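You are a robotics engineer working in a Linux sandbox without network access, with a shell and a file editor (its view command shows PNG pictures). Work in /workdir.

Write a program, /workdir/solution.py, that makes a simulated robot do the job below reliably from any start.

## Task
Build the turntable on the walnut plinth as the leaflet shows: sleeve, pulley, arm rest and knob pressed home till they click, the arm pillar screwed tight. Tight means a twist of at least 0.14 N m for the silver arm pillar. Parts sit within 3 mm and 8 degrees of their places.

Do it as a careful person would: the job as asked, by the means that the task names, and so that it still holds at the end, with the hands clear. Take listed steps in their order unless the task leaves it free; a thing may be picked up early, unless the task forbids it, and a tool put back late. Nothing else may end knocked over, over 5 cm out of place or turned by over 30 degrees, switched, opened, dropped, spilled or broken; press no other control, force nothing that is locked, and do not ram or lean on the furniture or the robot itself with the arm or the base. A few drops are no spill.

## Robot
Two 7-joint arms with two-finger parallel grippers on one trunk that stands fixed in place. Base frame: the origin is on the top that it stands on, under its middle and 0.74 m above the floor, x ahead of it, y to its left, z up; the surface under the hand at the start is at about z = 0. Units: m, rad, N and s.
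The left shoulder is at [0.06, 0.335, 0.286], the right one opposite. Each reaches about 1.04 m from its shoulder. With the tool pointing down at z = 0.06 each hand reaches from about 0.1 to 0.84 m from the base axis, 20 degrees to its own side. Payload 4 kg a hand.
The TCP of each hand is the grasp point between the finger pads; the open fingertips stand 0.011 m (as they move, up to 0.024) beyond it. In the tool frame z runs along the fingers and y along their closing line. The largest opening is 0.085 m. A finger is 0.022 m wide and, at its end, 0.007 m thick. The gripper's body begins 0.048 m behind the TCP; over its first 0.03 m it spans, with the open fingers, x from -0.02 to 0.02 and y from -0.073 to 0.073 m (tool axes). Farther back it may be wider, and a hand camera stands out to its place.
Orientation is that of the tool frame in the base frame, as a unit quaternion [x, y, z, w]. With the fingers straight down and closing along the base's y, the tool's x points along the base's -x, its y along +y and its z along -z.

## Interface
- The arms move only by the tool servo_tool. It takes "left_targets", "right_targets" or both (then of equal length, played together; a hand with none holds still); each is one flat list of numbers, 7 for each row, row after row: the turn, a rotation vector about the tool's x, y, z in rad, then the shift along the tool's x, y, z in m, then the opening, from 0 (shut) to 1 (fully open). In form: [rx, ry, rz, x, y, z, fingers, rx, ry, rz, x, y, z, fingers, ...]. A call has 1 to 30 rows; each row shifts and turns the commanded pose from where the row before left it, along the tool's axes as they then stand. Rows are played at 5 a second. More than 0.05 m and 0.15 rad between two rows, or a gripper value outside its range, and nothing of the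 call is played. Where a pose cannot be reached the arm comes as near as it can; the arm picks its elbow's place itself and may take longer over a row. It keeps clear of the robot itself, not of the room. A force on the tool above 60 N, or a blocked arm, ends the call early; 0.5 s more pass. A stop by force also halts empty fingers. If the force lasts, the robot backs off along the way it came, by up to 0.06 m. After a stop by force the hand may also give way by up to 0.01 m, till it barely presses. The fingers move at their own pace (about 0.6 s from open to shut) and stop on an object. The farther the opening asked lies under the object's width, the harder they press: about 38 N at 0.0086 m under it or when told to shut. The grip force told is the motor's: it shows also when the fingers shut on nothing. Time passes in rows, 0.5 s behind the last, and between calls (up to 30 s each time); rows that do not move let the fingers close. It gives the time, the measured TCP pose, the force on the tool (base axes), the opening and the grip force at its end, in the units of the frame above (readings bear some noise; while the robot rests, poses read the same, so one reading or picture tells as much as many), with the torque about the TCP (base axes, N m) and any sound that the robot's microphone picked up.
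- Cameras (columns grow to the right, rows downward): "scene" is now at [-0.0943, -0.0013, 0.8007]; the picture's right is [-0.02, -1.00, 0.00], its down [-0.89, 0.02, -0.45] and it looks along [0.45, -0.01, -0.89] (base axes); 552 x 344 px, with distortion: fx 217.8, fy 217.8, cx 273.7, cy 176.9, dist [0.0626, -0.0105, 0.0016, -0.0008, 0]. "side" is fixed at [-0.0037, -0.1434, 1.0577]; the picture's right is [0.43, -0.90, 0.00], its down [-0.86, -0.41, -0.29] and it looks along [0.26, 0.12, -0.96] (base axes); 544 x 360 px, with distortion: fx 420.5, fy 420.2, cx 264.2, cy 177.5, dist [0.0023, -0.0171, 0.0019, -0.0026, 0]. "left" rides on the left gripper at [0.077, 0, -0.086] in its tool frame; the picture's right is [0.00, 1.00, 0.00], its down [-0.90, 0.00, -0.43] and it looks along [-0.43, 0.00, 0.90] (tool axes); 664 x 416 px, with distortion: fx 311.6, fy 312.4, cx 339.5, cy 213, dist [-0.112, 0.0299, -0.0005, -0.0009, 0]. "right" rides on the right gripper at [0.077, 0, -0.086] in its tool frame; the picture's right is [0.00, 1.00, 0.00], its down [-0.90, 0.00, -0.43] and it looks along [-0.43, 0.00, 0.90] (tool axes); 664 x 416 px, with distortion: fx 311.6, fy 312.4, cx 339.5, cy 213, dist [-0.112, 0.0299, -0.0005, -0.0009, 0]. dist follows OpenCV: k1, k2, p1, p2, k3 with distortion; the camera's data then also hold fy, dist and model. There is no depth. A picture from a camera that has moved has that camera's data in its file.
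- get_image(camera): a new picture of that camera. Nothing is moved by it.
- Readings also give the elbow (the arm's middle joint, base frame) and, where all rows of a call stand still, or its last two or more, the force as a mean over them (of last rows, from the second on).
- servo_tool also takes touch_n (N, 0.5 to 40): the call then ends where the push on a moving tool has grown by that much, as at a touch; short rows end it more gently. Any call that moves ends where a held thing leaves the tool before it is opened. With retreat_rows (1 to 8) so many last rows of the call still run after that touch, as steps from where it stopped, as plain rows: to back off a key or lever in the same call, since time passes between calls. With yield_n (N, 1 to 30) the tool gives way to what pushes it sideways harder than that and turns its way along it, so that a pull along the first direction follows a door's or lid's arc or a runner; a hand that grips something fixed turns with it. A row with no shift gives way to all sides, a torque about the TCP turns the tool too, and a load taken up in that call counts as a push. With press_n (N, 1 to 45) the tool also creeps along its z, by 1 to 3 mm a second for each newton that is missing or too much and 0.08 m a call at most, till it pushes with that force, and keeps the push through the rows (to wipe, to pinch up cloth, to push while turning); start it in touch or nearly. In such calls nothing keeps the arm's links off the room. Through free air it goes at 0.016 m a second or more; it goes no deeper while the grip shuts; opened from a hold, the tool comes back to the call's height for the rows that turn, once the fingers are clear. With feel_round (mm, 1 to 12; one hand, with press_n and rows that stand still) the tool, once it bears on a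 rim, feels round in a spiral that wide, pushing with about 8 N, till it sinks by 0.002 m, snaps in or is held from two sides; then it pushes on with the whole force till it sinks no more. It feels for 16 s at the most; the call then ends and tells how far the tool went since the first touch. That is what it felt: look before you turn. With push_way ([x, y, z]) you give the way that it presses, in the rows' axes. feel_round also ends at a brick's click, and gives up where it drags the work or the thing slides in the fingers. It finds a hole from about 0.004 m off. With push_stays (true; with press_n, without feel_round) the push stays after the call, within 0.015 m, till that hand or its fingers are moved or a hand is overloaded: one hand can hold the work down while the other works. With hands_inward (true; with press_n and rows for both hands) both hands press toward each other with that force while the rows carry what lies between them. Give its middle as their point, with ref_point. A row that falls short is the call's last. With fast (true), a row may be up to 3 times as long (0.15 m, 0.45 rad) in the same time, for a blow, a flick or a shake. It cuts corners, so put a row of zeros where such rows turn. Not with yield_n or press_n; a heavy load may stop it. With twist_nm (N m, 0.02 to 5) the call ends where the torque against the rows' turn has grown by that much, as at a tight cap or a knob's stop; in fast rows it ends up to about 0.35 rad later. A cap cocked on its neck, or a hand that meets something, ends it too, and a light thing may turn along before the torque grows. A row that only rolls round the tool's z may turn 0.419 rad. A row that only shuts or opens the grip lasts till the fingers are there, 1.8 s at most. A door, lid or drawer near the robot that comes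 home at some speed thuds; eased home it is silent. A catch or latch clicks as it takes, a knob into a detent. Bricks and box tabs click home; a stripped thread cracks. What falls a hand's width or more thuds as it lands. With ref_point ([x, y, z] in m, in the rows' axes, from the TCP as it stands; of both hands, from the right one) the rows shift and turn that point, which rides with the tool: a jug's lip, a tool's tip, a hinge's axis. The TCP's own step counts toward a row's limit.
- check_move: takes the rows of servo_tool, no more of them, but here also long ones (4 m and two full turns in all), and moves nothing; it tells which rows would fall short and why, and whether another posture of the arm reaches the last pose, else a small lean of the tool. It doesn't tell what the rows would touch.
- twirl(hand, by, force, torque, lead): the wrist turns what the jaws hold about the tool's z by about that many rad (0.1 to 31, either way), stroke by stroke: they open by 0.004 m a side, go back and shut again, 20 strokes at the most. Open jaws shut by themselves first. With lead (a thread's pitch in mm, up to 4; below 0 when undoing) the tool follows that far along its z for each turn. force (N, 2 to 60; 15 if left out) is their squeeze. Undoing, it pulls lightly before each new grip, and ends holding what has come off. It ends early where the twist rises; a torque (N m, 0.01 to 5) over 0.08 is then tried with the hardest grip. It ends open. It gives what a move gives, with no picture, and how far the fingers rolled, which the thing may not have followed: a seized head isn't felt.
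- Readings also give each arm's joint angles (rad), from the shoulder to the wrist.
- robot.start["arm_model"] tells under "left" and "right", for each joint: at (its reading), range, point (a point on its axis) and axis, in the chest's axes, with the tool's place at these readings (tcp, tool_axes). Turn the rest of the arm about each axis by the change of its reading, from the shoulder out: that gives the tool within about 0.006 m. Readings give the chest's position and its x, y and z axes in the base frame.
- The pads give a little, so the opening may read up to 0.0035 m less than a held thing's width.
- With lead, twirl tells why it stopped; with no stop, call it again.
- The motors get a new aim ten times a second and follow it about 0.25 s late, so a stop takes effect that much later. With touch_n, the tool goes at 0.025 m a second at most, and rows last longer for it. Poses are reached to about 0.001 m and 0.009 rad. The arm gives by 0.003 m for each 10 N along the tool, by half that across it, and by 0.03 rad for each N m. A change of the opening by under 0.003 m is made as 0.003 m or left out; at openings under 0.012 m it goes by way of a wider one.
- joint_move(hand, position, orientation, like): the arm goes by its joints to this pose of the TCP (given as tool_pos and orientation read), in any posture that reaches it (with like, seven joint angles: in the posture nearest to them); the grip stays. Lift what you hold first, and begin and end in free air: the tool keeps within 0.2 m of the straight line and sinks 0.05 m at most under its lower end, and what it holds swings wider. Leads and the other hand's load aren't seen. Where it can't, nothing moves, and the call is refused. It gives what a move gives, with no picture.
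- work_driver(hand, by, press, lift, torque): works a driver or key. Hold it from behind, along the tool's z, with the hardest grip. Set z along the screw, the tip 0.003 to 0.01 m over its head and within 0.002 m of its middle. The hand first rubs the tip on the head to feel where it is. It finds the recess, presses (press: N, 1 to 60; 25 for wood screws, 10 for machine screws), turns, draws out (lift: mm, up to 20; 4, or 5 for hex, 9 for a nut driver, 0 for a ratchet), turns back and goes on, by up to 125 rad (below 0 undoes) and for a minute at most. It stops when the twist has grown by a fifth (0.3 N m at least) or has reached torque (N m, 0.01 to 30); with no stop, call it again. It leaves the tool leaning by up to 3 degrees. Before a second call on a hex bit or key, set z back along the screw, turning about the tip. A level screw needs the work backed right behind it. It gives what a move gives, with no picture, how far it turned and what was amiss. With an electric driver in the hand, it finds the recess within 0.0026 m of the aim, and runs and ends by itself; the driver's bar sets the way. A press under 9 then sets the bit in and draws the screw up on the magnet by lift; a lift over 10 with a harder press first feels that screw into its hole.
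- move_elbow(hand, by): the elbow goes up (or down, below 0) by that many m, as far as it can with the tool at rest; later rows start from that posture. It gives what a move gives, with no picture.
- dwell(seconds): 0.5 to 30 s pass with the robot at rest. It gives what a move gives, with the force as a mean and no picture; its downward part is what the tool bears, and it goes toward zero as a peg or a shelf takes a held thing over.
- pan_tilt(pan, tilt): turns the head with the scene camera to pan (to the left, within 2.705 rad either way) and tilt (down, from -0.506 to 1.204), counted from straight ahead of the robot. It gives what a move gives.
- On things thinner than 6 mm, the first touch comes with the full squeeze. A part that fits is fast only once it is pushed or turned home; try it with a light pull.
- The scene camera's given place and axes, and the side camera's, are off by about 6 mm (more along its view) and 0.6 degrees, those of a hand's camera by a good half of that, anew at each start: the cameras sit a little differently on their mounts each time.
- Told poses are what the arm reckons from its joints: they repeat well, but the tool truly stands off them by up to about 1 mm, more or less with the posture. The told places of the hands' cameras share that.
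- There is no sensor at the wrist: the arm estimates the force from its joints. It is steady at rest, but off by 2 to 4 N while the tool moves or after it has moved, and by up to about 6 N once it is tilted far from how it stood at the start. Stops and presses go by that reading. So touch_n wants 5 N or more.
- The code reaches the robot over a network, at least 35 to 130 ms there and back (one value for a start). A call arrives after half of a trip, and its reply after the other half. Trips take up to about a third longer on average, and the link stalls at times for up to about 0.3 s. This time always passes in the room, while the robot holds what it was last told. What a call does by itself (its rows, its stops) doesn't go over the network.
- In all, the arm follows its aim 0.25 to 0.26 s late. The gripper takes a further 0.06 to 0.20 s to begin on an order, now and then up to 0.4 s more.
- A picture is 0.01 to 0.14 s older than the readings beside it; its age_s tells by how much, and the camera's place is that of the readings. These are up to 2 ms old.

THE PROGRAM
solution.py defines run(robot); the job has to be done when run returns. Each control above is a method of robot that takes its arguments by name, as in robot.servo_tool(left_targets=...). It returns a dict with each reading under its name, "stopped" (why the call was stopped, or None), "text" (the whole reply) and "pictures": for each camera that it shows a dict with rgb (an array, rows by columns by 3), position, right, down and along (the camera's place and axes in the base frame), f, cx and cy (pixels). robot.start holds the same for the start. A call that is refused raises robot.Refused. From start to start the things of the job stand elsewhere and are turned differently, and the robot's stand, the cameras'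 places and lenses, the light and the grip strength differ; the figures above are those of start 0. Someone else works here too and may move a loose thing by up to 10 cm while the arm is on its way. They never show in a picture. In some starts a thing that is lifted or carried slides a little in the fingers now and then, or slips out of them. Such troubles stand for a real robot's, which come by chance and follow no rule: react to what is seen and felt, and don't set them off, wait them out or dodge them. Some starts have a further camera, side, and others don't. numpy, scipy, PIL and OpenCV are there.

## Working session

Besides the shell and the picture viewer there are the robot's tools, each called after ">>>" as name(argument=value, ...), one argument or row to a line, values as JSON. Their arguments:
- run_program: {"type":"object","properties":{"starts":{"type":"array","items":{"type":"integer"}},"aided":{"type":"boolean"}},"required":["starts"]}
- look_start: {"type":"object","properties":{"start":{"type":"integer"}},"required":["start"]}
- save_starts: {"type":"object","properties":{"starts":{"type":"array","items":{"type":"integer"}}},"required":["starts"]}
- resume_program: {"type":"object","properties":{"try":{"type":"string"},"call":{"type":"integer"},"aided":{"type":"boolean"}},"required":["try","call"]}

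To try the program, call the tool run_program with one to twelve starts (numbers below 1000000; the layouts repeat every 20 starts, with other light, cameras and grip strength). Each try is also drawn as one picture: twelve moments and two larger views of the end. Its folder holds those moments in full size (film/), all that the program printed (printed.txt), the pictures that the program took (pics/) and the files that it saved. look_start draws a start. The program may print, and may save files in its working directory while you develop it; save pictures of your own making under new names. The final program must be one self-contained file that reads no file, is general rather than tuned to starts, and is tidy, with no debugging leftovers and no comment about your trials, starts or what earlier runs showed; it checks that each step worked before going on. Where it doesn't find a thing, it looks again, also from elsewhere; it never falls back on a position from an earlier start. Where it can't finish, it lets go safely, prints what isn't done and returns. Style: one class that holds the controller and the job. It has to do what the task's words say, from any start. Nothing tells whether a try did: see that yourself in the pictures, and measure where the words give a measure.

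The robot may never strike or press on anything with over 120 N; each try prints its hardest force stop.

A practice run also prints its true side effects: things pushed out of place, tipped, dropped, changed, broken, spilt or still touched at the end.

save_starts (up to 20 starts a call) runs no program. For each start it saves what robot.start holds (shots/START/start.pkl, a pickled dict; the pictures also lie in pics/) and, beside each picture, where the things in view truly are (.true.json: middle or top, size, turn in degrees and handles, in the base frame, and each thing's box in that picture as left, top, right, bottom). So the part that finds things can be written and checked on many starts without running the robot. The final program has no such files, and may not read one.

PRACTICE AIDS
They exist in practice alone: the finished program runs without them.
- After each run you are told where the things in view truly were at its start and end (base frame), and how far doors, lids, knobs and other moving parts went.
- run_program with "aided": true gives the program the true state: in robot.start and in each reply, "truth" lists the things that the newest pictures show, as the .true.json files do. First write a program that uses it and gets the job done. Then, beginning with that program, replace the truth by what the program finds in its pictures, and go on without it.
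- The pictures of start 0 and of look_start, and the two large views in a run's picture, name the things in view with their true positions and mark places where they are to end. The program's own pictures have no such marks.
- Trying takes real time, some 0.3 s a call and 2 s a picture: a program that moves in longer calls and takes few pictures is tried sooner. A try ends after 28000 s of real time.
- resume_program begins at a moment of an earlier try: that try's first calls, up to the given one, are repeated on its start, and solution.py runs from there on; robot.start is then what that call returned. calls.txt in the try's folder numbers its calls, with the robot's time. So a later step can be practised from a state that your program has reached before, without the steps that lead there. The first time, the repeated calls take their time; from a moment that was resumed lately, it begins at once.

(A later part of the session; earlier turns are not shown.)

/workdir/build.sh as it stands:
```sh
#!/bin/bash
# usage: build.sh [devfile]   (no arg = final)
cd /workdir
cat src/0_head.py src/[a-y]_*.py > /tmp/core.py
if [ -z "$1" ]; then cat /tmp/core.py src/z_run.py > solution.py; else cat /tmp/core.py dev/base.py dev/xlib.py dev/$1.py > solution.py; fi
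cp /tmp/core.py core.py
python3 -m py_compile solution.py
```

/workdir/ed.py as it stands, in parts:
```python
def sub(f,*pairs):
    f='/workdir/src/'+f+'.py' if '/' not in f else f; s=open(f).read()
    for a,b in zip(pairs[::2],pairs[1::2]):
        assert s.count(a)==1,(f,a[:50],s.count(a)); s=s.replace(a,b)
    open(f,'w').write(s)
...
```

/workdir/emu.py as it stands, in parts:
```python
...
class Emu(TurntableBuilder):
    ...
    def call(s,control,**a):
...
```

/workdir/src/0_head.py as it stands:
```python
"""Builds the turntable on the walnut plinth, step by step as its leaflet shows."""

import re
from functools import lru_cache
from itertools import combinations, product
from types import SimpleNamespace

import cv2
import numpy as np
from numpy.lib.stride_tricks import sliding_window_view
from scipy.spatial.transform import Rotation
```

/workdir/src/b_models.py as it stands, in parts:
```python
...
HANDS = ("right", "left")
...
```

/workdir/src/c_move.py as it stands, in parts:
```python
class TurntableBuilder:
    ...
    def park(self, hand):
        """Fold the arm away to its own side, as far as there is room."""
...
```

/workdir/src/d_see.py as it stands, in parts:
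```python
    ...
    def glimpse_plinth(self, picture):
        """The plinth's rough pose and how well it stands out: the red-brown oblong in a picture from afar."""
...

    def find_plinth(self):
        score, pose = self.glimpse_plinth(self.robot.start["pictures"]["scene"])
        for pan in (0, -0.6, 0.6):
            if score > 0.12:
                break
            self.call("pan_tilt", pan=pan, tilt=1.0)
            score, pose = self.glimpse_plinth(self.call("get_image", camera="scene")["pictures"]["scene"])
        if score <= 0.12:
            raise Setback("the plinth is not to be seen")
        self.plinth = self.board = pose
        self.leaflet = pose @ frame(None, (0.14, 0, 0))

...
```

```bash
cd /workdir && cat src/g_hands.py
```

```text
    # ------------------------------------------------------------ taking and putting down

    def held(self, hand):
        """The pose of the part in the hand."""
        return self.pose(hand) @ self.load[hand].pose

    def holding(self, hand):
        return self.load[hand] is not None and abs(self.opening(hand) - self.load[hand].width + 0.001) < 0.004

    def ready(self, hand):
        """Get the other arm out of this one's way, and this one's camera measured; tells the views that it took."""
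        self.park(self.other(hand))
        return [] if hand in self.calibrated else self.calibrate(hand)

    def play(self, name, tool, width):
        """How much wider than a part the jaws may stand here."""
        return next((p for p in (0.016, 0.011, 0.007) if self.margin(name, tool[None], width, p)[0] > 1.3), 0.004)

    def reach_for(self, name, plans):
        """Bring a hand over the part by the first of the plans that the arm can follow."""
        for plan in plans[:6]:
            self.ready(plan.hand)
            self.jaws[plan.hand] = plan.width and plan.width + self.play(name, plan.pick, plan.width)
            if self.travel(plan.hand, shifted(plan.pick, 0.045 * EZ), [plan.pick]):
                return plan
        return None

    def grip(self, name, plan):
        """Go down round the part under the hand and shut the jaws on it."""
        hand, part = plan.hand, PARTS[name]
        view, screens = self.look(hand), self.screens([name])
        spread = np.diag([0.002, 0.002, 0.0002, 0, 0, 0.01 * part.keyed])
        pose = self.refine(part, plan.start, [view], spread, (5, 3, 2, 2), screens)[0]
        if apart(pose, plan.start)[0] > 0.004 or not self.is_there(name, pose, [view], screens):
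            self.forget(name)
            raise Setback(f"the {name} is no longer where it was")
        pick = pose @ inverse(plan.start) @ plan.pick
        self.steady(hand, shifted(pick, 0.024 * EZ))
        for force in (8, 11):
            left = self.pose(hand)[2, 3] - pick[2, 3]
            if left > 0.0004:
                self.shift(hand, -left * EZ, step=0.006, touch_n=force)
        if self.pose(hand)[2, 3] - pick[2, 3] > 0.0025:
            self.forget(name)
            raise Setback(f"the fingers met something above the {name}")
        self.set_jaws(hand, 0)
        self.load[hand] = SimpleNamespace(name=name, width=plan.width, pose=inverse(self.pose(hand)) @ pose, tries=0)
        self.forget(name)
        if not self.holding(hand):
            raise Setback(f"the jaws did not get the {name}")

    def rise(self, hand, by):
        self.shift(hand, by * EZ, step=0.02)
        self.aim[hand] = self.pose(hand)

    def let_go(self, hand, rise=0.05):
        """Open the jaws round the part and draw them up."""
        load = self.load[hand]
        self.where[load.name], self.load[hand] = self.held(hand), None
        self.set_jaws(hand, load.width + max(0.006, min(0.011, self.play(load.name, self.pose(hand), load.width))))
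        self.rise(hand, rise)

    def carry_to(self, hand, drops, height):
        """Bring the held part to that high over the first of the tool's poses that the arm gets to."""
        for drop in drops[:8]:
            if self.travel(hand, shifted(drop, height * EZ), [drop]):
                if not self.holding(hand):
                    raise Setback(f"the {self.load[hand].name} is gone from the fingers")
                return drop
        raise Setback(f"the {hand} hand finds no way with the {self.load[hand].name}")

    def put_down(self, hand, drops):
        """Set the held part down on a free spot."""
        drop = self.carry_to(hand, drops, 0.03)
        for force in (5, 7):
            left = self.pose(hand)[2, 3] - drop[2, 3]
            if left > 0.0015:
                self.lower(hand, left + 0.004, force)
        self.let_go(hand)

    # ------------------------------------------------------------ fitting

    def drift(self, view, screens=()):
        """How far the plinth and what is on it seem shifted from this posture, and the share of edges found."""
        things = [(PLINTH, self.plinth)] + [(PARTS[name], self.where[name]) for name in self.fitted]
        screens = [solid for thing, pose in things for solid in placed(thing.solids, pose)] + list(screens)
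        spread = np.array([0.0012, 0.0012, 0.0005, 0, 0, 0.002])

        def moved(x):
            return nudged(self.plinth, x * spread) @ inverse(self.plinth)

        x, found = self.fit_edges(lambda x: [(view, inverse(moved(x)) @ self.camera(view), *thing) for thing in things],
                                  6, (5, 3, 2, 2), screens)
        return moved(x), found

    def side_view(self, hand):
        """A picture of the held part by the other hand's camera, from beside the fingers, or None."""
        helper, part, pose = self.other(hand), PARTS[self.load[hand].name], self.held(hand)
        poses, effort = self.vantages(helper, carry(pose, part.middle), (0.2, 0.25), (0.25, 0.45, 0.65), (-0.15, 0.1))
        eyes, points = (poses @ self.mount[helper])[:, :3, 3], carry(pose, part.edges[::3, :3])
        screens = placed(finger_solids(self.opening(hand)) + [cylinder(84, -300, -70)], self.pose(hand)) + self.screens()
        covered = np.array([hidden(screens, points, eye).mean() for eye in eyes])
        across = np.abs(unit(eyes - points.mean(0)) @ self.pose(hand)[:3, 1])
        return self.look_from(helper, poses, 0.1 * effort + 2 * covered - across) if helper in self.calibrated else None

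    def study_load(self, hand, view, drift):
        """Fit how the part sits in the fingers; if it seems to have slid or tipped, look from the side as well."""
        load = self.load[hand]
        part, pose = PARTS[load.name], view.tool @ load.pose
        x, y, z = view.tool[:3, :3].T
        pivot, spin = carry(view.tool, (0, 0, fingertip(load.width) - 0.006)), 0.01 * z + 0.05 * part.keyed * pose[:3, 2]

        def freedoms(shifts, turns):
            return np.block([[shifts, np.cross(turns.T, pose[:3, 3] - pivot).T], [np.zeros((3, 3)), turns]])

        firm = freedoms(np.c_[0.001 * x, 0.0005 * y, 0.0004 * z], np.c_[0.008 * x, 0.02 * y, spin])
        loose = freedoms(np.c_[0.0015 * x, 0.0005 * y, 0.004 * unit(z - EZ)], np.c_[0.008 * x, 0.1 * y, spin])
        fingers = placed(finger_solids(view.opening), view.tool)

        def fit(views):
            fits = [self.refine(part, pose, views, firm, (4, 3, 2, 2), fingers)[0]]
            fits += [self.refine(part, nudged(pose, loose @ (0, 0, slide, 0, tip, 0)), views, loose, (5, 3, 2, 2), fingers)[0]
                     for slide, tip in product((0, 1, 2), (0, -1.5, 1.5))]
            matches = [self.edge_match(part, f, views, fingers).mean() * (0.88 if k else 1) for k, f in enumerate(fits)]
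            return fits[0], fits[int(np.argmax(matches))], max(matches)

        plain, best, match = fit([view])
        if best is not plain or match < 0.27 or load.tries > 1 or apart(plain, pose)[0] > 0.0015:
            side, best = self.side_view(hand), plain
            if side:
                side.tool = drift @ inverse(self.drift(side, fingers + placed(part.solids, pose))[0]) @ side.tool
                _, best, match = fit([view, side])
                self.park(self.other(hand))
        load.pose = inverse(view.tool) @ best
        if match < 0.2:
            raise Setback(f"the {load.name} does not sit in the fingers as it should")

    @staticmethod
    def spin_at(name, seat, pose, freely=False):
        """The turn about its axis, of those that its seat allows, that is nearest to a part's own."""
        own = (inverse(seat) @ pose)[:3, :3]
        own = np.arctan2(own[1, 0] - own[0, 1], own[0, 0] + own[1, 1])
        allowed = np.array([0, np.pi]) if name == "rest" else PARTS[name].spins
        return own if freely else allowed[np.cos(allowed - own).argmax()]

    def line_up(self, hand, drops):
        """Bring the held part over its pin or hole; tells the pose in which it will be home, as seen from here."""
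        load = self.load[hand]
        part, step = PARTS[load.name], STEPS[load.name]
        for _ in range(3):
            drop = self.carry_to(hand, drops, step.depth + 0.014 + 0.5 * min(load.width, 0.045))
            view = self.look(hand)
            drift, found = self.drift(view, placed(part.solids, self.held(hand)))
            if found < 0.35:
                raise Setback("the plinth is not where it was")
            self.study_load(hand, view, drift)
            home = drift @ self.seat(load.name)
            home = home @ frame(turn(self.spin_at(load.name, home, self.held(hand), len(part.spins) == 24) * EZ))
            length, angle = apart(home @ inverse(load.pose), drop)
            if length < 0.005 and angle < 0.07:
                return home
            drops = self.drops(hand, [self.seat(load.name)])
        raise Setback(f"the {load.name} keeps shifting in the fingers")

    def insert(self, hand, home, short=0.0):
        """Lower the held part onto its pin or into its hole, till it bears or is that short of home."""
        name = self.load[hand].name
        depth = STEPS[name].depth

        def left():
            return self.held(hand)[2, 3] - home[2, 3]

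        self.steady(hand, shifted(home @ inverse(self.load[hand].pose), (depth + 0.004) * EZ))
        felt = False
        for force in (6, 8, 8, 10, 12):
            touched = self.lower(hand, left() - (short or -0.005), force)
            if left() < max(short + 0.001, 0.0022 + THREAD_LENGTH * (name == "pillar")):
                return
            if touched and left() > depth - 0.0025 and force > 6 and not felt:
                self.glide(hand, [self.aim[hand]] * 3, press_n=8, feel_round=3, push_way=(-self.aim[hand][2, :3]).tolist())
                felt = True
        if left() > depth / 2:
            raise Setback(f"the {name} does not go in")

    def touch_top(self, name):
        """Lay the shut fingertips on a part's top; tells the hand, and how far the part stands above its seat."""
        top = PARTS[name].edges[:, 2].max()
        # The fingertips have to lie across both prongs of the arm rest's fork, or they wedge between them.
        ways = top_holds(top, 0, np.pi / 2 + np.array([0, 0.2, -0.2]), [0]) if name == "rest" else top_holds(top, 0, np.arange(12) * np.pi / 12)
        grips = self.grips(name, self.where[name] if name == "rest" else self.seat(name), ways)
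        plan = self.reach_for(name, self.carries([grips], grips, 3))
        if not plan:
            raise Setback(f"no hand gets over the {name}")
        hand, drift = plan.hand, self.drift(self.look(plan.hand))[0]
        pose = drift @ plan.pick
        self.steady(hand, shifted(pose, 0.012 * EZ))
        for force in (6, 8):
            self.lower(hand, self.pose(hand)[2, 3] - pose[2, 3] + 0.007, force)
        proud = self.pose(hand)[2, 3] - pose[2, 3]
        if proud < -0.004:
            self.forget(name)
            raise Setback(f"the {name} is not on its place")
        return hand, proud

    def clicked(self):
        return "snap" in self.sounds or "click" in self.sounds

    def press(self, hand, most):
        """Push straight down, harder and harder, till there is a click or the push is that hard."""
        total, force = np.zeros(3), np.zeros(3)
        rest = np.array(self.state[hand + "_contact_force"]) * (1, 1, 0)
        while not self.clicked() and force[2] < most - 2 and total[2] > -0.04:
            by = np.r_[np.clip(force[:2] / 5000, -0.001, 0.001), -np.clip((most - force[2]) / 3000, 0.001, 0.004)]
            if self.glide(hand, [shifted(self.aim[hand], by)] * 3):
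                return
            total, force = total + by, np.array(self.state[hand + "_contact_force"]) - rest
        self.shift(hand, -total, step=0.006)
        self.aim[hand] = self.pose(hand)

    def press_home(self, name):
        """Press a part that sits on its place till it clicks."""
        for _ in range(2):
            hand, proud = self.touch_top(name)
            if proud < 0.004:
                self.press(hand, 50)
            self.rise(hand, 0.05)
            if self.clicked():
                return
        raise Setback(f"the {name} does not click")

    def square_rest(self):
        """Take the arm rest by its fork and turn that to the line of the tonearm."""
        ways = top_holds(0.0535, 0.018, np.zeros(1))
        start, seat = self.where["rest"], self.seat("rest")
        seat = shifted(seat, (start[2, 3] - seat[2, 3]) * EZ)
        if start[:3, 0] @ seat[:3, 0] < 0:
            seat = seat @ frame(turn(np.pi * EZ))
        plan = self.reach_for("rest", self.carries([self.grips("rest", start, ways)], self.grips("rest", seat, ways), 3))
        if not plan:
            raise Setback("no hand gets at the arm rest's fork")
        hand = plan.hand
        self.grip("rest", plan)
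        axis = frame(None, self.held(hand)[:3, 3])
        yaw = turn_vector(plan.drop[:3, :3] @ self.pose(hand)[:3, :3].T)[2]
        start = self.aim[hand]
        self.go(hand, [axis @ frame(turn(share * yaw * EZ)) @ inverse(axis) @ start for share in np.linspace(0.1, 1, 10)])
        self.set_jaws(hand, plan.width + 0.006)
        self.set_jaws(hand, 0)
        self.press(hand, 20)
        self.let_go(hand)
        self.where["rest"] = seat

    def twirl(self, hand, by, twist):
        """Turn what is between the jaws clockwise; tells whether it stood firm against that twist."""
        reply = self.call("twirl", hand=hand, by=by, force=15, torque=twist, lead=THREAD_PITCH)
        self.aim[hand], self.jaws[hand] = self.pose(hand), self.opening(hand)
        return "rose to the torque" in reply["text"] and abs(reply["fingers rolled"]) < 0.3

    def screw(self, hand):
        """Run the held pillar down its stud and tighten it."""
        self.where["pillar"], self.load[hand] = self.seat("pillar"), None
        self.tight = any(self.twirl(hand, 31, SNUG_TWIST) for _ in range(5))
        if self.tight:
            self.twirl(hand, 0.5, FULL_TWIST)
        self.rise(hand, 0.05)
        if not self.tight:
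            raise Setback("the pillar does not come tight")
```

```bash
cd /workdir && cat src/h_track.py
```

```text
    # ------------------------------------------------------------ keeping track of things

    def forget(self, name):
        if name in self.where:
            self.last_seen[name] = self.where.pop(name)

    def is_there(self, name, pose, views, screens):
        return self.likeness(name, pose, views, screens) > 0.25

    def middle(self, name):
        return carry(self.where[name], PARTS[name].middle)

    def close_ups(self, point, count, distances=(0.17, 0.21, 0.27), views=(), axis=0 * EZ):
        """Pictures of a point from near by and from different sides, by the hand that is at work if it can.

        views: those at hand; axis: a line to look along, as far as that can be done."""
        hands = sorted(HANDS, key=lambda h: (self.load[h] is None, h in self.parked))
        taken, screens = [], self.screens(self.where)
        for hand in hands:
            if self.load[self.other(hand)] or len(taken) == count:
                break
            self.ready(hand)
            if not self.load[hand]:
                self.jaws[hand] = OPEN
            poses, _ = self.vantages(hand, point, distances, (-0.45, -0.2, 0, 0.25))
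            eyes = (poses @ self.mount[hand])[:, :3, 3]
            around = point + 0.012 * np.array([EX, -EX, EY, -EY]) + 0.008 * EZ
            cost = (0.5 * np.array([hidden(screens, around, eye).sum() for eye in eyes]) + 8 * np.linalg.norm(eyes - point, axis=1)
                    - 4 * np.minimum(np.abs(unit(eyes - point) @ axis), 0.7))
            while len(taken) < count and len(poses):
                alike = sum(np.exp(8 * (unit(eyes - point) @ unit(self.camera(v)[:3, 3] - point) - 1)) for v in [*views, *taken])
                view = self.look_from(hand, poses, cost + 0.2 * self.effort(hand, poses) + 2 * alike)
                if not view:
                    break
                taken.append(view)
        return taken

    def audit(self, views, but=None):
        """Forget the loose parts that the views should show and do not."""
        for name in [name for name in self.where if name not in self.fitted + [but]]:
            part, screens = PARTS[name], self.screens([name])
            points = carry(self.where[name], part.edges[::5, :3])
            clear = [view for view in views if self.shows(view, points, screens)[1].mean() > 0.7
                     and np.linalg.norm(self.camera(view)[:3, 3] - self.middle(name)) < 0.33]
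            if clear and not (self.is_there(name, self.where[name], clear, screens)
                              or self.is_there(name, self.refit(name, clear)[0], clear, screens)):
                self.forget(name)

    def refit(self, name, views):
        """A part's pose and likeness, fitted anew from where it is thought to be."""
        pose, screens = self.where[name], self.screens([name])
        if name in SMALL_PARTS:
            free = self.settle(name, pose, views, screens)
            pose, credit = max(free, self.lay_flat(name, free[0], views, screens), key=lambda fit: fit[1])
            return self.right_way_up(name, pose, views, screens), credit
        pose = self.refine(PARTS[name], pose, views, self.freedoms(name, pose, 0.002, 0.01), (5, 3, 2, 2), screens)[0]
        return pose, self.likeness(name, pose, views, screens)

    def inspect(self, name):
        """Look at a part from near by, to know just how it lies; tells the credit, and forgets the part if that is low."""
        part, views, credit = PARTS[name], [], 0.35
        for _ in range(2):
            views += self.close_ups(self.middle(name), 2, 0.8 * part.radius + np.array([0.15, 0.19, 0.25]), views,
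                                    self.where[name][:3, 2] * (name == "knob"))
            if len(views) < 2:
                break
            fits = [self.refit(name, views)]
            if name in SMALL_PARTS:
                pose, credit = self.recognise(name, self.middle(name), views, 0.008, self.screens([name]))
                fits.append((pose, credit - 0.05))
            pose, credit = max(fits, key=lambda fit: fit[1])
            if credit < 0.1:
                break
            self.where[name] = pose
            if credit > 0.6:
                break
        if credit < 0.3:
            self.forget(name)
        self.audit(views, name)
        return credit

    def missing(self):
        held = [load.name for load in self.load.values() if load]
        return [name for name in STEPS if name not in self.where and name not in held]

    @staticmethod
    def clash(one, two):
        return np.linalg.norm(one.middle - two.middle) < 0.013

    def finds(self, name, chart, views, count):
        """The poses that the views suggest for a part, the likeliest first."""
        finds = []
        for spot in self.spots(name, *chart, count):
            pose, credit = self.try_spot(name, spot, views)
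            finds.append(SimpleNamespace(name=name, pose=pose, credit=credit, middle=carry(pose, PARTS[name].middle)))
            if credit > 1:
                break
        finds.sort(key=lambda find: -find.credit)
        return [find for k, find in enumerate(finds) if not any(self.clash(find, better) for better in finds[:k])]

    def examine(self, name, finds):
        """Look at the doubtful finds of a part from near by, and keep the one that holds up."""
        best, most, last = None, 0.35, self.last_seen.get(name)
        for find in finds:
            self.where[name] = find.pose
            credit = self.inspect(name)
            pose = self.where.pop(name, None)
            if credit > most:
                best, most = pose, credit
            if credit > 0.55:
                break
        self.last_seen[name] = last
        if best is not None:
            self.where[name] = best

    def take_stock(self, views, count):
        """Find the missing parts in the views, trying so many spots for each."""
        chart = self.chart(views)
        for stage in STAGES:
            options = [self.finds(name, chart, views, count) for name in stage if name in self.missing()]
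            options = {finds[0].name: finds for finds in options if finds}
            choice = max(product(*(finds[:3] for finds in options.values())),
                         key=lambda c: sum(find.credit for find in c) - sum(self.clash(*pair) for pair in combinations(c, 2)))
            for find in sorted(choice, key=lambda find: -find.credit):
                taken = [SimpleNamespace(middle=self.middle(name)) for name in self.where if name not in self.fitted]
                finds = [f for f in sorted(options[find.name], key=lambda f: f is not find)
                         if f.credit > 0 and not any(self.clash(f, other) for other in taken)]
                if finds and finds[0].credit > max([0.55] + [f.credit + 0.15 for f in finds[1:]]):
                    self.where[find.name] = finds[0].pose
                else:
                    self.examine(find.name, finds[:1 + count // 3])

    def scan(self, points, views=()):
        """Pictures of these points on the table, by one hand and then by the other for what is left."""
        views = list(views)
        for hand in sorted(HANDS, key=lambda h: h in self.parked):
            near = points[points[:, 1] * np.sign(self.arms[hand].shoulder[1]) > -0.22]
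            if len(near) and np.sum(sum(self.in_sight(v.hand, v.tool, near) for v in views) + np.zeros(len(near)) < 2) > 0.1 * len(near):
                views += self.ready(hand)
                views += self.survey(hand, near, views)
        return views

    def search(self, needed=()):
        """Find the missing parts round where they were last, and the needed ones anywhere on the table."""
        for name in self.missing():
            if self.last_seen.get(name) is not None and name in self.missing() and (name in needed or name not in self.given_up):
                x, y, _ = carry(inverse(self.board), carry(self.last_seen[name], PARTS[name].middle))
                reach = PARTS[name].radius + 0.11
                views = self.scan(self.patch((x - reach, x + reach), (y - reach, y + reach)))
                self.audit(views)
                self.take_stock(views, 6)
        if set(needed) & set(self.missing()):
            views = self.scan(self.patch((-0.39, 0.36), (-0.66, 0.66)))
            self.audit(views)
            self.take_stock(views, 15)
        self.given_up = set(self.missing())

    def locate(self, name):
        """Know where all loose parts are, and just how this one lies."""
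        for _ in range(3):
            self.search([name])
            if name in self.where:
                self.inspect(name)
                self.search()
            if name in self.where:
                return
        raise Setback(f"the {name} is not to be found")

    def check_plinth(self):
        """Measure the plinth's pose again, and find it anew if it has been moved."""
        old = self.plinth
        for anew in (False, True):
            if anew:
                for hand in HANDS:
                    self.park(hand)
                self.plinth = self.glimpse_plinth(self.call("get_image", camera="scene")["pictures"]["scene"])[1]
            views = self.close_ups(carry(self.plinth, (-0.03, 0, PLINTH_TOP * MM)), 2 + anew, (0.27, 0.32))
            if anew:
                self.place_plinth(views)
            screens = [solid for name in self.fitted for solid in placed(PARTS[name].solids, self.plinth @ inverse(old) @ self.where[name])]
            screens += [solid for hand in HANDS if self.load[hand] for view in views
                        for solid in placed(PARTS[self.load[hand].name].solids, view.tool @ self.load[hand].pose)]
            pose, found = self.refine(DECK, self.plinth, views, np.array([0.004, 0.004, 0, 0, 0, 0.02]), (10, 8, 5, 3, 2, 2), screens)
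            if found > 0.45:
                self.plinth = pose
                self.where.update({name: pose @ inverse(old) @ self.where[name] for name in self.fitted})
                return
        self.plinth = old
```

```bash
cd /workdir && python3 - <<'E'
from ed import *
sub('src/d_see.py','''    def find_plinth(self):
        score, pose = self.glimpse_plinth(self.robot.start["pictures"]["scene"])
''','''    def overview(self):
        """A picture from the head; once the plinth is known, the arms are taken out of its way first."""
        if self.plinth is not None:
            for hand in HANDS:
                self.park(hand)
        return self.call("get_image", camera="scene")["pictures"]["scene"]

    def find_plinth(self):
        score, pose = self.glimpse_plinth(self.overview())
''')
sub('src/d_see.py','''            score, pose = self.glimpse_plinth(self.call("get_image", camera="scene")["pictures"]["scene"])
''','''            score, pose = self.glimpse_plinth(self.overview())
''')
sub('src/h_track.py','''                for hand in HANDS:
                    self.park(hand)
                self.plinth = self.glimpse_plinth(self.call("get_image", camera="scene")["pictures"]["scene"])[1]
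''','''                self.plinth = self.glimpse_plinth(self.overview())[1]
''')
E
grep -n "def \|get_image" emu.py | head -30; cat ed.py
```

```text
7:    def call(s,control,**a):
18:    def pose(s,h): return s.P[h] if hasattr(s,'P') else super().pose(h)
19:    def joints(s,h): return s.postures(h,s.P[h][None])[0][0]
20:    def opening(s,h): return s.W[h]
21:    def shortfall(s,h,poses): return None
22:    def look(s,h): s.looks+=1; return SimpleNamespace(hand=h,tool=s.pose(h),opening=s.opening(h),lens=s.lens[h])
23:    def refine(s,thing,pose,*a,**k): return pose,1.0
24:    def likeness(s,*a,**k): return 1.0
25:    def drift(s,*a,**k): return np.eye(4),1.0
26:    def recognise(s,n,*a,**k): return s.where[n],1.0
27:    def refit(s,n,V): return s.where[n],1.0
28:    def study_load(s,*a,**k): pass
29:    def check_plinth(s): pass
30:    def audit(s,*a): pass
31:    def search(s,*a):
34:    def grip(s,n,plan):
38:    def let_go(s,h,rise=0.05): s.width[h]=0; super().let_go(h,rise)
39:    def put_down(s,h,drops):
41:    def insert(s,h,home,short=0): s.go(h,[home@inverse(s.load[h].pose)])
42:    def press(s,h,most):
44:    def touch_top(s,n):
47:    def screw(s,h): s.where['pillar'],s.load[h]=s.seat('pillar'),None; s.width[h]=0; s.tight=True; s.set_jaws(h,0.028); s.rise(h,0.05)
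48:    def report(s,t): s.note+=' !'+t.split(': ')[-1][:40]; s.errs+=1; s.hook(s,t)
50:    def close_ups(s,p,c,*a,**k):
54:def setup(k,seed=None):
63:def go(k,verbose=True):
def sub(f,*pairs):
    f='/workdir/src/'+f+'.py' if '/' not in f else f; s=open(f).read()
    for a,b in zip(pairs[::2],pairs[1::2]):
        assert s.count(a)==1,(f,a[:50],s.count(a)); s=s.replace(a,b)
    open(f,'w').write(s)
def between(f,a,b,new):
    f='/workdir/src/'+f+'.py' if '/' not in f else f; s=open(f).read(); i=s.index(a); j=s.index(b,i+1) if b else len(s); open(f,'w').write(s[:i]+new+s[j:])
```

```bash
cd /workdir && export OMP_NUM_THREADS=1 OPENBLAS_NUM_THREADS=1 && ./build.sh a1 && (timeout 500 python3 emu.py 0 2>&1 | tail -5 & timeout 500 python3 emu.py 4 2>&1 | tail -5; wait)
```

```text
4 T338 looks68 bad0 cpu19 rest r8.9 put90 r5.7 r1.1
0 T361 looks68 bad0 cpu19 rest l10.4 put90 r5.9 r1.1
```

>>> run_program(
  starts=[64,49,50,52,53,54,55,56,57,58,59,71],
  aided=true,
)

```text
start 64: the program ran to its end; ended at 1269 s after 601 calls; force stops 0; side effects: deck adapter is still touched; picture: runs/024_start64/film.png
truly, at the start (base frame, m): walnut plinth middle [0.347, 0.03, 0.042], turned -90.0 degrees; rubber idler wheel middle [0.316, -0.363, 0.015], turned 17.0 degrees; brass counterweight middle [0.19, -0.028, 0.013], turned -8.0 degrees; yellow singles adapter middle [0.609, -0.236, 0.005], turned -156.0 degrees; black record weight middle [0.433, -0.358, 0.023], turned -165.0 degrees; cream drive hub middle [0.5, -0.254, 0.037], turned 12.0 degrees; spoked platter middle [0.335, 0.33, 0.022], turned -90.0 degrees; tonearm middle [0.349, -0.165, 0.033], turned -90.0 degrees; brass bearing sleeve middle [0.203, -0.134, 0.023], turned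 -171.0 degrees; brass motor pulley middle [0.2, -0.381, 0.017], turned -138.0 degrees; black arm rest middle [0.372, -0.373, 0.017], turned -48.0 degrees; teal speed knob middle [0.185, -0.178, 0.014], turned -94.0 degrees; silver arm pillar middle [0.3, -0.29, 0.033], turned -90.0 degrees; turntable project board middle [0.335, 0.03, 0.017], turned -90.0 degrees; turntable leaflet middle [0.609, 0.028, 0.133], turned -89.0 degrees; yellow t-shirt middle [0.384, -0.5, 0.035], its own corners (two of the hem, then the upper outer ends) [[0.303, -0.495, 0.002], [0.379, -0.477, 0.001], [0.4, -0.598, 0.001], [0.323, -0.427, 0.003]], the middle of its top edge [0.476, -0.553, 0.002], 17% lying open
truly, at the end (base frame, m): walnut plinth middle [0.347, 0.03, 0.042], turned -90.0 degrees; rubber idler wheel middle [0.382, 0.093, 0.068], turned 16.0 degrees; brass counterweight middle [0.435, -0.082, 0.098], turned 178.0 degrees; yellow singles adapter middle [0.274, 0.112, 0.182], turned -105.0 degrees; black record weight middle [0.433, -0.358, 0.023], turned -165.0 degrees; cream drive hub middle [0.355, 0.057, 0.077], turned 11.0 degrees; spoked platter middle [0.356, 0.057, 0.085], turned -90.0 degrees; tonearm middle [0.35, -0.082, 0.097], turned -90.0 degrees; brass bearing sleeve middle [0.355, 0.057, 0.049], turned -145.0 degrees; brass motor pulley middle [0.398, 0.114, 0.062], turned -153.0 degrees; black arm rest middle [0.318, -0.082, 0.07], turned 80.0 degrees; teal speed knob middle [0.267, 0.15, 0.06], turned -83.0 degrees; silver arm pillar middle [0.406, -0.082, 0.075], turned -75.0 degrees; turntable project board middle [0.335, 0.03, 0.017], turned -90.0 degrees; turntable leaflet middle [0.609, 0.028, 0.133], turned -89.0 degrees; green shorts middle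 [0.364, 0.564, 0.033], its own corners (two of the hem, then the upper outer ends) [[0.354, 0.518, 0.001], [0.484, 0.527, 0.001], [0.483, 0.632, 0.006], [0.334, 0.657, 0.002]], the middle of its top edge [0.44, 0.584, 0.001], 18% lying open
truly, parts that move: filament printer start key slides from 0 (shut) to 3 (open) mm: -0 at the start, -0 to -0 on the way, -0 at the end; filament printer bed slides from 0 (shut) to 130 (open) mm: 0 at the start, 0 to 0 on the way, 0 at the end; filament printer power switch slides from 0 (shut) to 14 (open) mm: 0 at the start, 0 to 0 on the way, 0 at the end
Setback: the platter is no longer where it was.
Setback: the right hand finds no way with the adapter.
Setback: the right hand finds no way with the adapter.
Setback: the right hand finds no way with the adapter.
Setback: the right hand finds no way with the adapter.
Setback: the right hand finds no way with the adapter.
Setback: the right hand finds no way with the adapter.
Setback: the right hand finds no way with the adapter.
Setback: the right hand finds no way with the adapter.
Not done: adapter, weight (the right hand finds no way with the adapter).
the right hand finds no way with the adapter

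start 49: the program ran to its end; ended at 1179 s after 554 calls; force stops 0; side effects: none; picture: runs/024_start49/film.png
truly, at the start (base frame, m): walnut plinth middle [0.347, -0.02, 0.042], turned -90.0 degrees; rubber idler wheel middle [0.199, -0.436, 0.015], turned 59.0 degrees; brass counterweight middle [0.209, -0.231, 0.015], turned 130.0 degrees; yellow singles adapter middle [0.296, -0.419, 0.014], turned -133.0 degrees; black record weight middle [0.38, -0.421, 0.023], turned 74.0 degrees; cream drive hub middle [0.488, -0.352, 0.037], turned 82.0 degrees; spoked platter middle [0.335, 0.28, 0.022], turned -90.0 degrees; tonearm middle [0.349, -0.215, 0.033], turned -90.0 degrees; brass bearing sleeve middle [0.199, -0.095, 0.023], turned 78.0 degrees; brass motor pulley middle [0.505, -0.284, 0.008], turned 19.0 degrees; black arm rest middle [0.49, -0.258, 0.013], turned -102.0 degrees; teal speed knob middle [0.14, -0.153, 0.009], turned -148.0 degrees; silver arm pillar middle [0.3, -0.34, 0.033], turned -90.0 degrees; yellow t-shirt middle [0.384, -0.55, 0.035], its own corners (two of the hem, then the upper outer ends) [[0.303, -0.545, 0.002], [0.379, -0.527, 0.001], [0.4, -0.648, 0.001], [0.323, -0.477, 0.003]], the middle of its top edge [0.476, -0.603, 0.002], 17% lying open; turntable leaflet middle [0.6, -0.012, 0.133], turned -90.0 degrees; turntable project board middle [0.335, -0.02, 0.017], turned -90.0 degrees
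truly, at the end (base frame, m): walnut plinth middle [0.347, -0.02, 0.042], turned -90.0 degrees; rubber idler wheel middle [0.382, 0.043, 0.068], turned 74.0 degrees; brass counterweight middle [0.435, -0.132, 0.098], turned 162.0 degrees; yellow singles adapter middle [0.355, 0.006, 0.095], turned -148.0 degrees; black record weight middle [0.356, 0.006, 0.114], turned 132.0 degrees; cream drive hub middle [0.355, 0.007, 0.077], turned 126.0 degrees; spoked platter middle [0.356, 0.006, 0.085], turned -90.0 degrees; tonearm middle [0.349, -0.132, 0.097], turned -90.0 degrees; brass bearing sleeve middle [0.355, 0.007, 0.049], turned 110.0 degrees; brass motor pulley middle [0.398, 0.064, 0.062], turned -126.0 degrees; black arm rest middle [0.317, -0.132, 0.07], turned 91.0 degrees; teal speed knob middle [0.267, 0.1, 0.06], turned -118.0 degrees; silver arm pillar middle [0.405, -0.132, 0.075], turned -104.0 degrees; green shorts middle [0.364, 0.514, 0.033], its own corners (two of the hem, then the upper outer ends) [[0.354, 0.468, 0.001], [0.484, 0.477, 0.001], [0.483, 0.582, 0.006], [0.334, 0.607, 0.002]], the middle of its top edge [0.44, 0.534, 0.001], 18% lying open; yellow t-shirt middle [0.384, -0.55, 0.035], its own corners (two of the hem, then the upper outer ends) [[0.303, -0.545, 0.002], [0.379, -0.527, 0.001], [0.4, -0.648, 0.001], [0.323, -0.477, 0.003]], the middle of its top edge [0.476, -0.603, 0.002], 17% lying open
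truly, parts that move: filament printer bed slides from 0 (shut) to 130 (open) mm: 0 at the start, 0 to 0 on the way, 0 at the end
The turntable is built.

start 50: the program did not end by itself; ended at 115 s after 81 calls; force stops 0; side effects: none; picture: runs/024_start50/film.png
truly, at the start (base frame, m): walnut plinth middle [0.347, 0.08, 0.042], turned -90.0 degrees; rubber idler wheel middle [0.366, -0.281, 0.015], turned 103.0 degrees; brass counterweight middle [0.207, 0.02, 0.015], turned 34.0 degrees; yellow singles adapter middle [0.178, -0.424, 0.005], turned 97.0 degrees; black record weight middle [0.467, -0.314, 0.023], turned 159.0 degrees; cream drive hub middle [0.427, -0.201, 0.046], turned -40.0 degrees; spoked platter middle [0.335, 0.38, 0.022], turned -90.0 degrees; tonearm middle [0.349, -0.115, 0.033], turned -90.0 degrees; brass bearing sleeve middle [0.169, -0.205, 0.012], turned -144.0 degrees; brass motor pulley middle [0.49, -0.106, 0.008], turned -8.0 degrees; black arm rest middle [0.526, -0.181, 0.008], turned -34.0 degrees; teal speed knob middle [0.177, -0.116, 0.012], turned 99.0 degrees; silver arm pillar middle [0.3, -0.24, 0.033], turned -90.0 degrees; turntable leaflet middle [0.617, 0.089, 0.133], turned -90.0 degrees; turntable project board middle [0.335, 0.08, 0.017], turned -90.0 degrees; yellow t-shirt middle [0.384, -0.45, 0.035], its own corners (two of the hem, then the upper outer ends) [[0.303, -0.445, 0.002], [0.379, -0.427, 0.001], [0.4, -0.548, 0.001], [0.323, -0.377, 0.003]], the middle of its top edge [0.476, -0.503, 0.002], 17% lying open
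truly, at the end (base frame, m): walnut plinth middle [0.347, 0.08, 0.042], turned -90.0 degrees; rubber idler wheel middle [0.366, -0.281, 0.015], turned 103.0 degrees; brass counterweight middle [0.207, 0.02, 0.015], turned 34.0 degrees; yellow singles adapter middle [0.178, -0.424, 0.005], turned 97.0 degrees; black record weight middle [0.467, -0.314, 0.023], turned 159.0 degrees; cream drive hub middle [0.427, -0.201, 0.046], turned -40.0 degrees; spoked platter middle [0.335, 0.38, 0.022], turned -90.0 degrees; tonearm middle [0.349, -0.115, 0.033], turned -90.0 degrees; brass bearing sleeve middle [0.169, -0.205, 0.012], turned -144.0 degrees; brass motor pulley middle [0.49, -0.106, 0.008], turned -8.0 degrees; black arm rest middle [0.526, -0.181, 0.008], turned -34.0 degrees; teal speed knob middle [0.177, -0.116, 0.012], turned 99.0 degrees; silver arm pillar middle [0.3, -0.24, 0.033], turned -90.0 degrees; green shorts middle [0.364, 0.614, 0.033], its own corners (two of the hem, then the upper outer ends) [[0.354, 0.568, 0.001], [0.484, 0.577, 0.001], [0.483, 0.682, 0.006], [0.334, 0.707, 0.002]], the middle of its top edge [0.44, 0.634, 0.001], 18% lying open; yellow t-shirt middle [0.384, -0.45, 0.035], its own corners (two of the hem, then the upper outer ends) [[0.303, -0.445, 0.002], [0.379, -0.427, 0.001], [0.4, -0.548, 0.001], [0.323, -0.377, 0.003]], the middle of its top edge [0.476, -0.503, 0.002], 17% lying open; turntable project board middle [0.335, 0.08, 0.017], turned -90.0 degrees
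truly, parts that move: filament printer bed slides from 0 (shut) to 130 (open) mm: 0 at the start, 0 to 0 on the way, 0 at the end; filament printer power switch slides from 0 (shut) to 14 (open) mm: 0 at the start, 0 to 0 on the way, 0 at the end; filament printer start key slides from 0 (shut) to 3 (open) mm: -0 at the start, -0 to -0 on the way, -0 at the end

start 52: the program did not end by itself; ended at 130 s after 89 calls; force stops 0; side effects: none; picture: runs/024_start52/film.png
truly, at the start (base frame, m): walnut plinth middle [0.347, 0.03, 0.042], turned -90.0 degrees; rubber idler wheel middle [0.441, -0.223, 0.015], turned -66.0 degrees; brass counterweight middle [0.372, -0.246, 0.015], turned -113.0 degrees; yellow singles adapter middle [0.61, -0.292, 0.005], turned -115.0 degrees; black record weight middle [0.247, -0.317, 0.023], turned 96.0 degrees; cream drive hub middle [0.435, -0.29, 0.048], turned -90.0 degrees; spoked platter middle [0.335, 0.33, 0.022], turned -90.0 degrees; tonearm middle [0.349, -0.165, 0.033], turned -90.0 degrees; brass bearing sleeve middle [0.162, -0.169, 0.014], turned 52.0 degrees; brass motor pulley middle [0.16, -0.377, 0.008], turned -179.0 degrees; black arm rest middle [0.293, -0.358, 0.017], turned 26.0 degrees; teal speed knob middle [0.213, -0.179, 0.018], turned 150.0 degrees; silver arm pillar middle [0.3, -0.29, 0.033], turned -90.0 degrees; yellow t-shirt middle [0.384, -0.5, 0.035], its own corners (two of the hem, then the upper outer ends) [[0.303, -0.495, 0.002], [0.379, -0.477, 0.001], [0.4, -0.598, 0.001], [0.323, -0.427, 0.003]], the middle of its top edge [0.476, -0.553, 0.002], 17% lying open; turntable project board middle [0.335, 0.03, 0.017], turned -90.0 degrees; turntable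 leaflet middle [0.604, 0.021, 0.133], turned -92.0 degrees
truly, at the end (base frame, m): walnut plinth middle [0.347, 0.03, 0.042], turned -90.0 degrees; rubber idler wheel middle [0.441, -0.223, 0.015], turned -66.0 degrees; brass counterweight middle [0.372, -0.246, 0.015], turned -113.0 degrees; yellow singles adapter middle [0.61, -0.292, 0.005], turned -115.0 degrees; black record weight middle [0.247, -0.317, 0.023], turned 96.0 degrees; cream drive hub middle [0.435, -0.29, 0.048], turned -90.0 degrees; spoked platter middle [0.335, 0.33, 0.022], turned -90.0 degrees; tonearm middle [0.349, -0.165, 0.033], turned -90.0 degrees; brass bearing sleeve middle [0.162, -0.169, 0.014], turned 52.0 degrees; brass motor pulley middle [0.16, -0.377, 0.008], turned -179.0 degrees; black arm rest middle [0.293, -0.358, 0.017], turned 26.0 degrees; teal speed knob middle [0.213, -0.179, 0.018], turned 150.0 degrees; silver arm pillar middle [0.3, -0.29, 0.033], turned -90.0 degrees; green shorts middle [0.364, 0.564, 0.033], its own corners (two of the hem, then the upper outer ends) [[0.354, 0.518, 0.001], [0.484, 0.527, 0.001], [0.483, 0.632, 0.006], [0.334, 0.657, 0.002]], the middle of its top edge [0.44, 0.584, 0.001], 18% lying open; turntable project board middle [0.335, 0.03, 0.017], turned -90.0 degrees; yellow t-shirt middle [0.384, -0.5, 0.035], its own corners (two of the hem, then the upper outer ends) [[0.303, -0.495, 0.002], [0.379, -0.477, 0.001], [0.4, -0.598, 0.001], [0.323, -0.427, 0.003]], the middle of its top edge [0.476, -0.553, 0.002], 17% lying open
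truly, parts that move: filament printer bed slides from 0 (shut) to 130 (open) mm: 0 at the start, 0 to 0 on the way, 0 at the end

start 53: the program did not end by itself; ended at 129 s after 89 calls; force stops 0; side effects: none; picture: runs/024_start53/film.png
truly, at the start (base frame, m): walnut plinth middle [0.347, 0.03, 0.042], turned -90.0 degrees; rubber idler wheel middle [0.534, -0.242, 0.006], turned -117.0 degrees; brass counterweight middle [0.37, -0.225, 0.015], turned -90.0 degrees; yellow singles adapter middle [0.626, -0.267, 0.005], turned -47.0 degrees; black record weight middle [0.364, -0.323, 0.023], turned -15.0 degrees; cream drive hub middle [0.424, -0.237, 0.038], turned 2.0 degrees; spoked platter middle [0.335, 0.33, 0.022], turned -90.0 degrees; tonearm middle [0.349, -0.165, 0.033], turned -90.0 degrees; brass bearing sleeve middle [0.201, -0.03, 0.023], turned -51.0 degrees; brass motor pulley middle [0.169, -0.278, 0.008], turned 135.0 degrees; black arm rest middle [0.163, -0.376, 0.008], turned 116.0 degrees; teal speed knob middle [0.166, -0.13, 0.009], turned 142.0 degrees; silver arm pillar middle [0.3, -0.29, 0.033], turned -90.0 degrees; turntable leaflet middle [0.604, 0.052, 0.133], turned -89.0 degrees; turntable project board middle [0.335, 0.03, 0.017], turned -90.0 degrees; yellow t-shirt middle [0.384, -0.5, 0.035], its own corners (two of the hem, then the upper outer ends) [[0.303, -0.495, 0.002], [0.379, -0.477, 0.001], [0.4, -0.598, 0.001], [0.323, -0.427, 0.003]], the middle of its top edge [0.476, -0.553, 0.002], 17% lying open
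truly, at the end (base frame, m): walnut plinth middle [0.347, 0.03, 0.042], turned -90.0 degrees; rubber idler wheel middle [0.534, -0.242, 0.006], turned -117.0 degrees; brass counterweight middle [0.37, -0.225, 0.015], turned -90.0 degrees; yellow singles adapter middle [0.626, -0.267, 0.005], turned -47.0 degrees; black record weight middle [0.364, -0.323, 0.023], turned -15.0 degrees; cream drive hub middle [0.424, -0.237, 0.038], turned 2.0 degrees; spoked platter middle [0.335, 0.33, 0.022], turned -90.0 degrees; tonearm middle [0.349, -0.165, 0.033], turned -90.0 degrees; brass bearing sleeve middle [0.201, -0.03, 0.023], turned -51.0 degrees; brass motor pulley middle [0.169, -0.278, 0.008], turned 135.0 degrees; black arm rest middle [0.163, -0.376, 0.008], turned 116.0 degrees; teal speed knob middle [0.166, -0.13, 0.009], turned 142.0 degrees; silver arm pillar middle [0.3, -0.29, 0.033], turned -90.0 degrees; turntable project board middle [0.335, 0.03, 0.017], turned -90.0 degrees; yellow t-shirt middle [0.384, -0.5, 0.035], its own corners (two of the hem, then the upper outer ends) [[0.303, -0.495, 0.002], [0.379, -0.477, 0.001], [0.4, -0.598, 0.001], [0.323, -0.427, 0.003]], the middle of its top edge [0.476, -0.553, 0.002], 17% lying open
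truly, parts that move: filament dryer power switch slides from 0 (shut) to 14 (open) mm: 0 at the start, 0 to 0 on the way, 0 at the end; filament printer power switch slides from 0 (shut) to 14 (open) mm: 0 at the start, 0 to 0 on the way, 0 at the end; filament printer start key slides from 0 (shut) to 3 (open) mm: -0 at the start, -0 to -0 on the way, -0 at the end; filament printer bed slides from 0 (shut) to 130 (open) mm: 0 at the start, 0 to 0 on the way, 0 at the end

start 54: the program did not end by itself; ended at 165 s after 81 calls; force stops 0; side effects: none; picture: runs/024_start54/film.png
truly, at the start (base frame, m): walnut plinth middle [0.347, -0.07, 0.042], turned -90.0 degrees; brass counterweight middle [0.081, -0.211, 0.006], turned -158.0 degrees; yellow singles adapter middle [0.474, -0.454, 0.014], turned -105.0 degrees; black record weight middle [0.37, -0.455, 0.023], turned -90.0 degrees; cream drive hub middle [0.466, -0.34, 0.046], turned -157.0 degrees; spoked platter middle [0.335, 0.23, 0.022], turned -90.0 degrees; tonearm middle [0.349, -0.265, 0.033], turned -90.0 degrees; brass bearing sleeve middle [0.16, -0.218, 0.014], turned 154.0 degrees; brass motor pulley middle [0.204, -0.394, 0.017], turned -141.0 degrees; black arm rest middle [0.271, -0.47, 0.017], turned -74.0 degrees; teal speed knob middle [0.279, -0.328, 0.018], turned 25.0 degrees; silver arm pillar middle [0.3, -0.39, 0.033], turned -90.0 degrees; yellow t-shirt middle [0.384, -0.6, 0.035], its own corners (two of the hem, then the upper outer ends) [[0.303, -0.595, 0.002], [0.379, -0.577, 0.001], [0.4, -0.698, 0.001], [0.323, -0.527, 0.003]], the middle of its top edge [0.476, -0.653, 0.002], 17% lying open; turntable leaflet middle [0.606, -0.046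, 0.133], turned -93.0 degrees; turntable project board middle [0.335, -0.07, 0.017], turned -90.0 degrees
truly, at the end (base frame, m): walnut plinth middle [0.347, -0.07, 0.042], turned -90.0 degrees; rubber idler wheel middle [0.113, -0.489, 0.006], turned -83.0 degrees; brass counterweight middle [0.081, -0.211, 0.006], turned -158.0 degrees; yellow singles adapter middle [0.474, -0.454, 0.014], turned -105.0 degrees; black record weight middle [0.37, -0.455, 0.023], turned -90.0 degrees; cream drive hub middle [0.466, -0.34, 0.046], turned -157.0 degrees; spoked platter middle [0.335, 0.23, 0.022], turned -90.0 degrees; tonearm middle [0.349, -0.265, 0.033], turned -90.0 degrees; brass bearing sleeve middle [0.16, -0.218, 0.014], turned 154.0 degrees; brass motor pulley middle [0.204, -0.394, 0.017], turned -141.0 degrees; black arm rest middle [0.271, -0.47, 0.017], turned -74.0 degrees; teal speed knob middle [0.279, -0.328, 0.018], turned 25.0 degrees; silver arm pillar middle [0.3, -0.39, 0.033], turned -90.0 degrees; yellow t-shirt middle [0.384, -0.6, 0.035], its own corners (two of the hem, then the upper outer ends) [[0.303, -0.595, 0.002], [0.379, -0.577, 0.001], [0.4, -0.698, 0.001], [0.323, -0.527, 0.003]], the middle of its top edge [0.476, -0.653, 0.002], 17% lying open; turntable project board middle [0.335, -0.07, 0.017], turned -90.0 degrees; green shorts middle [0.364, 0.464, 0.033], its own corners (two of the hem, then the upper outer ends) [[0.354, 0.418, 0.001], [0.484, 0.427, 0.001], [0.483, 0.532, 0.006], [0.334, 0.557, 0.002]], the middle of its top edge [0.44, 0.484, 0.001], 18% lying open
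truly, parts that move: filament printer start key slides from 0 (shut) to 3 (open) mm: -0 at the start, -0 to -0 on the way, -0 at the end; filament printer power switch slides from 0 (shut) to 14 (open) mm: 0 at the start, 0 to 0 on the way, 0 at the end; filament printer bed slides from 0 (shut) to 130 (open) mm: 0 at the start, 0 to 0 on the way, 0 at the end

start 55: the program ran to its end; ended at 1126 s after 586 calls; force stops 0; side effects: none; picture: runs/024_start55/film.png
truly, at the start (base frame, m): walnut plinth middle [0.347, -0.07, 0.042], turned -90.0 degrees; rubber idler wheel middle [0.396, -0.396, 0.015], turned 117.0 degrees; brass counterweight middle [0.37, -0.325, 0.015], turned -90.0 degrees; yellow singles adapter middle [0.479, -0.32, 0.012], turned -66.0 degrees; cream drive hub middle [0.549, -0.403, 0.023], turned -107.0 degrees; spoked platter middle [0.335, 0.23, 0.022], turned -90.0 degrees; tonearm middle [0.349, -0.265, 0.033], turned -90.0 degrees; brass bearing sleeve middle [0.214, -0.306, 0.023], turned 170.0 degrees; brass motor pulley middle [0.182, -0.384, 0.008], turned 5.0 degrees; black arm rest middle [0.449, -0.475, 0.017], turned -124.0 degrees; teal speed knob middle [0.085, -0.242, 0.009], turned -175.0 degrees; silver arm pillar middle [0.3, -0.39, 0.033], turned -90.0 degrees; yellow t-shirt middle [0.384, -0.6, 0.035], its own corners (two of the hem, then the upper outer ends) [[0.303, -0.595, 0.002], [0.379, -0.577, 0.001], [0.4, -0.698, 0.001], [0.323, -0.527, 0.003]], the middle of its top edge [0.476, -0.653, 0.002], 17% lying open; turntable leaflet middle [0.598, -0.064, 0.133], turned -91.0 degrees; turntable project board middle [0.335, -0.07, 0.017], turned -90.0 degrees
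truly, at the end (base frame, m): walnut plinth middle [0.347, -0.07, 0.042], turned -90.0 degrees; rubber idler wheel middle [0.382, -0.007, 0.068], turned 177.0 degrees; brass counterweight middle [0.434, -0.182, 0.098], turned -75.0 degrees; yellow singles adapter middle [0.355, -0.043, 0.095], turned -5.0 degrees; black record weight middle [0.355, -0.043, 0.114], turned 8.0 degrees; cream drive hub middle [0.355, -0.043, 0.077], turned 128.0 degrees; spoked platter middle [0.355, -0.044, 0.085], turned -90.0 degrees; tonearm middle [0.349, -0.182, 0.099], turned -90.0 degrees; brass bearing sleeve middle [0.355, -0.043, 0.049], turned -160.0 degrees; brass motor pulley middle [0.398, 0.014, 0.062], turned 138.0 degrees; black arm rest middle [0.317, -0.182, 0.07], turned 79.0 degrees; teal speed knob middle [0.267, 0.05, 0.06], turned 171.0 degrees; silver arm pillar middle [0.405, -0.182, 0.075], turned -150.0 degrees; yellow t-shirt middle [0.384, -0.6, 0.035], its own corners (two of the hem, then the upper outer ends) [[0.303, -0.595, 0.002], [0.379, -0.577, 0.001], [0.4, -0.698, 0.001], [0.323, -0.527, 0.003]], the middle of its top edge [0.476, -0.653, 0.002], 17% lying open; green shorts middle [0.364, 0.464, 0.033], its own corners (two of the hem, then the upper outer ends) [[0.354, 0.418, 0.001], [0.484, 0.427, 0.001], [0.483, 0.532, 0.006], [0.334, 0.557, 0.002]], the middle of its top edge [0.44, 0.484, 0.001], 18% lying open
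truly, parts that move: filament printer bed slides from 0 (shut) to 130 (open) mm: 0 at the start, 0 to 0 on the way, 0 at the end; filament printer start key slides from 0 (shut) to 3 (open) mm: -0 at the start, -0 to -0 on the way, -0 at the end
Setback: the hub slipped out of the fingers.
The turntable is built.

start 56: the program ran to its end; ended at 971 s after 548 calls; force stops 0; side effects: none; picture: runs/024_start56/film.png
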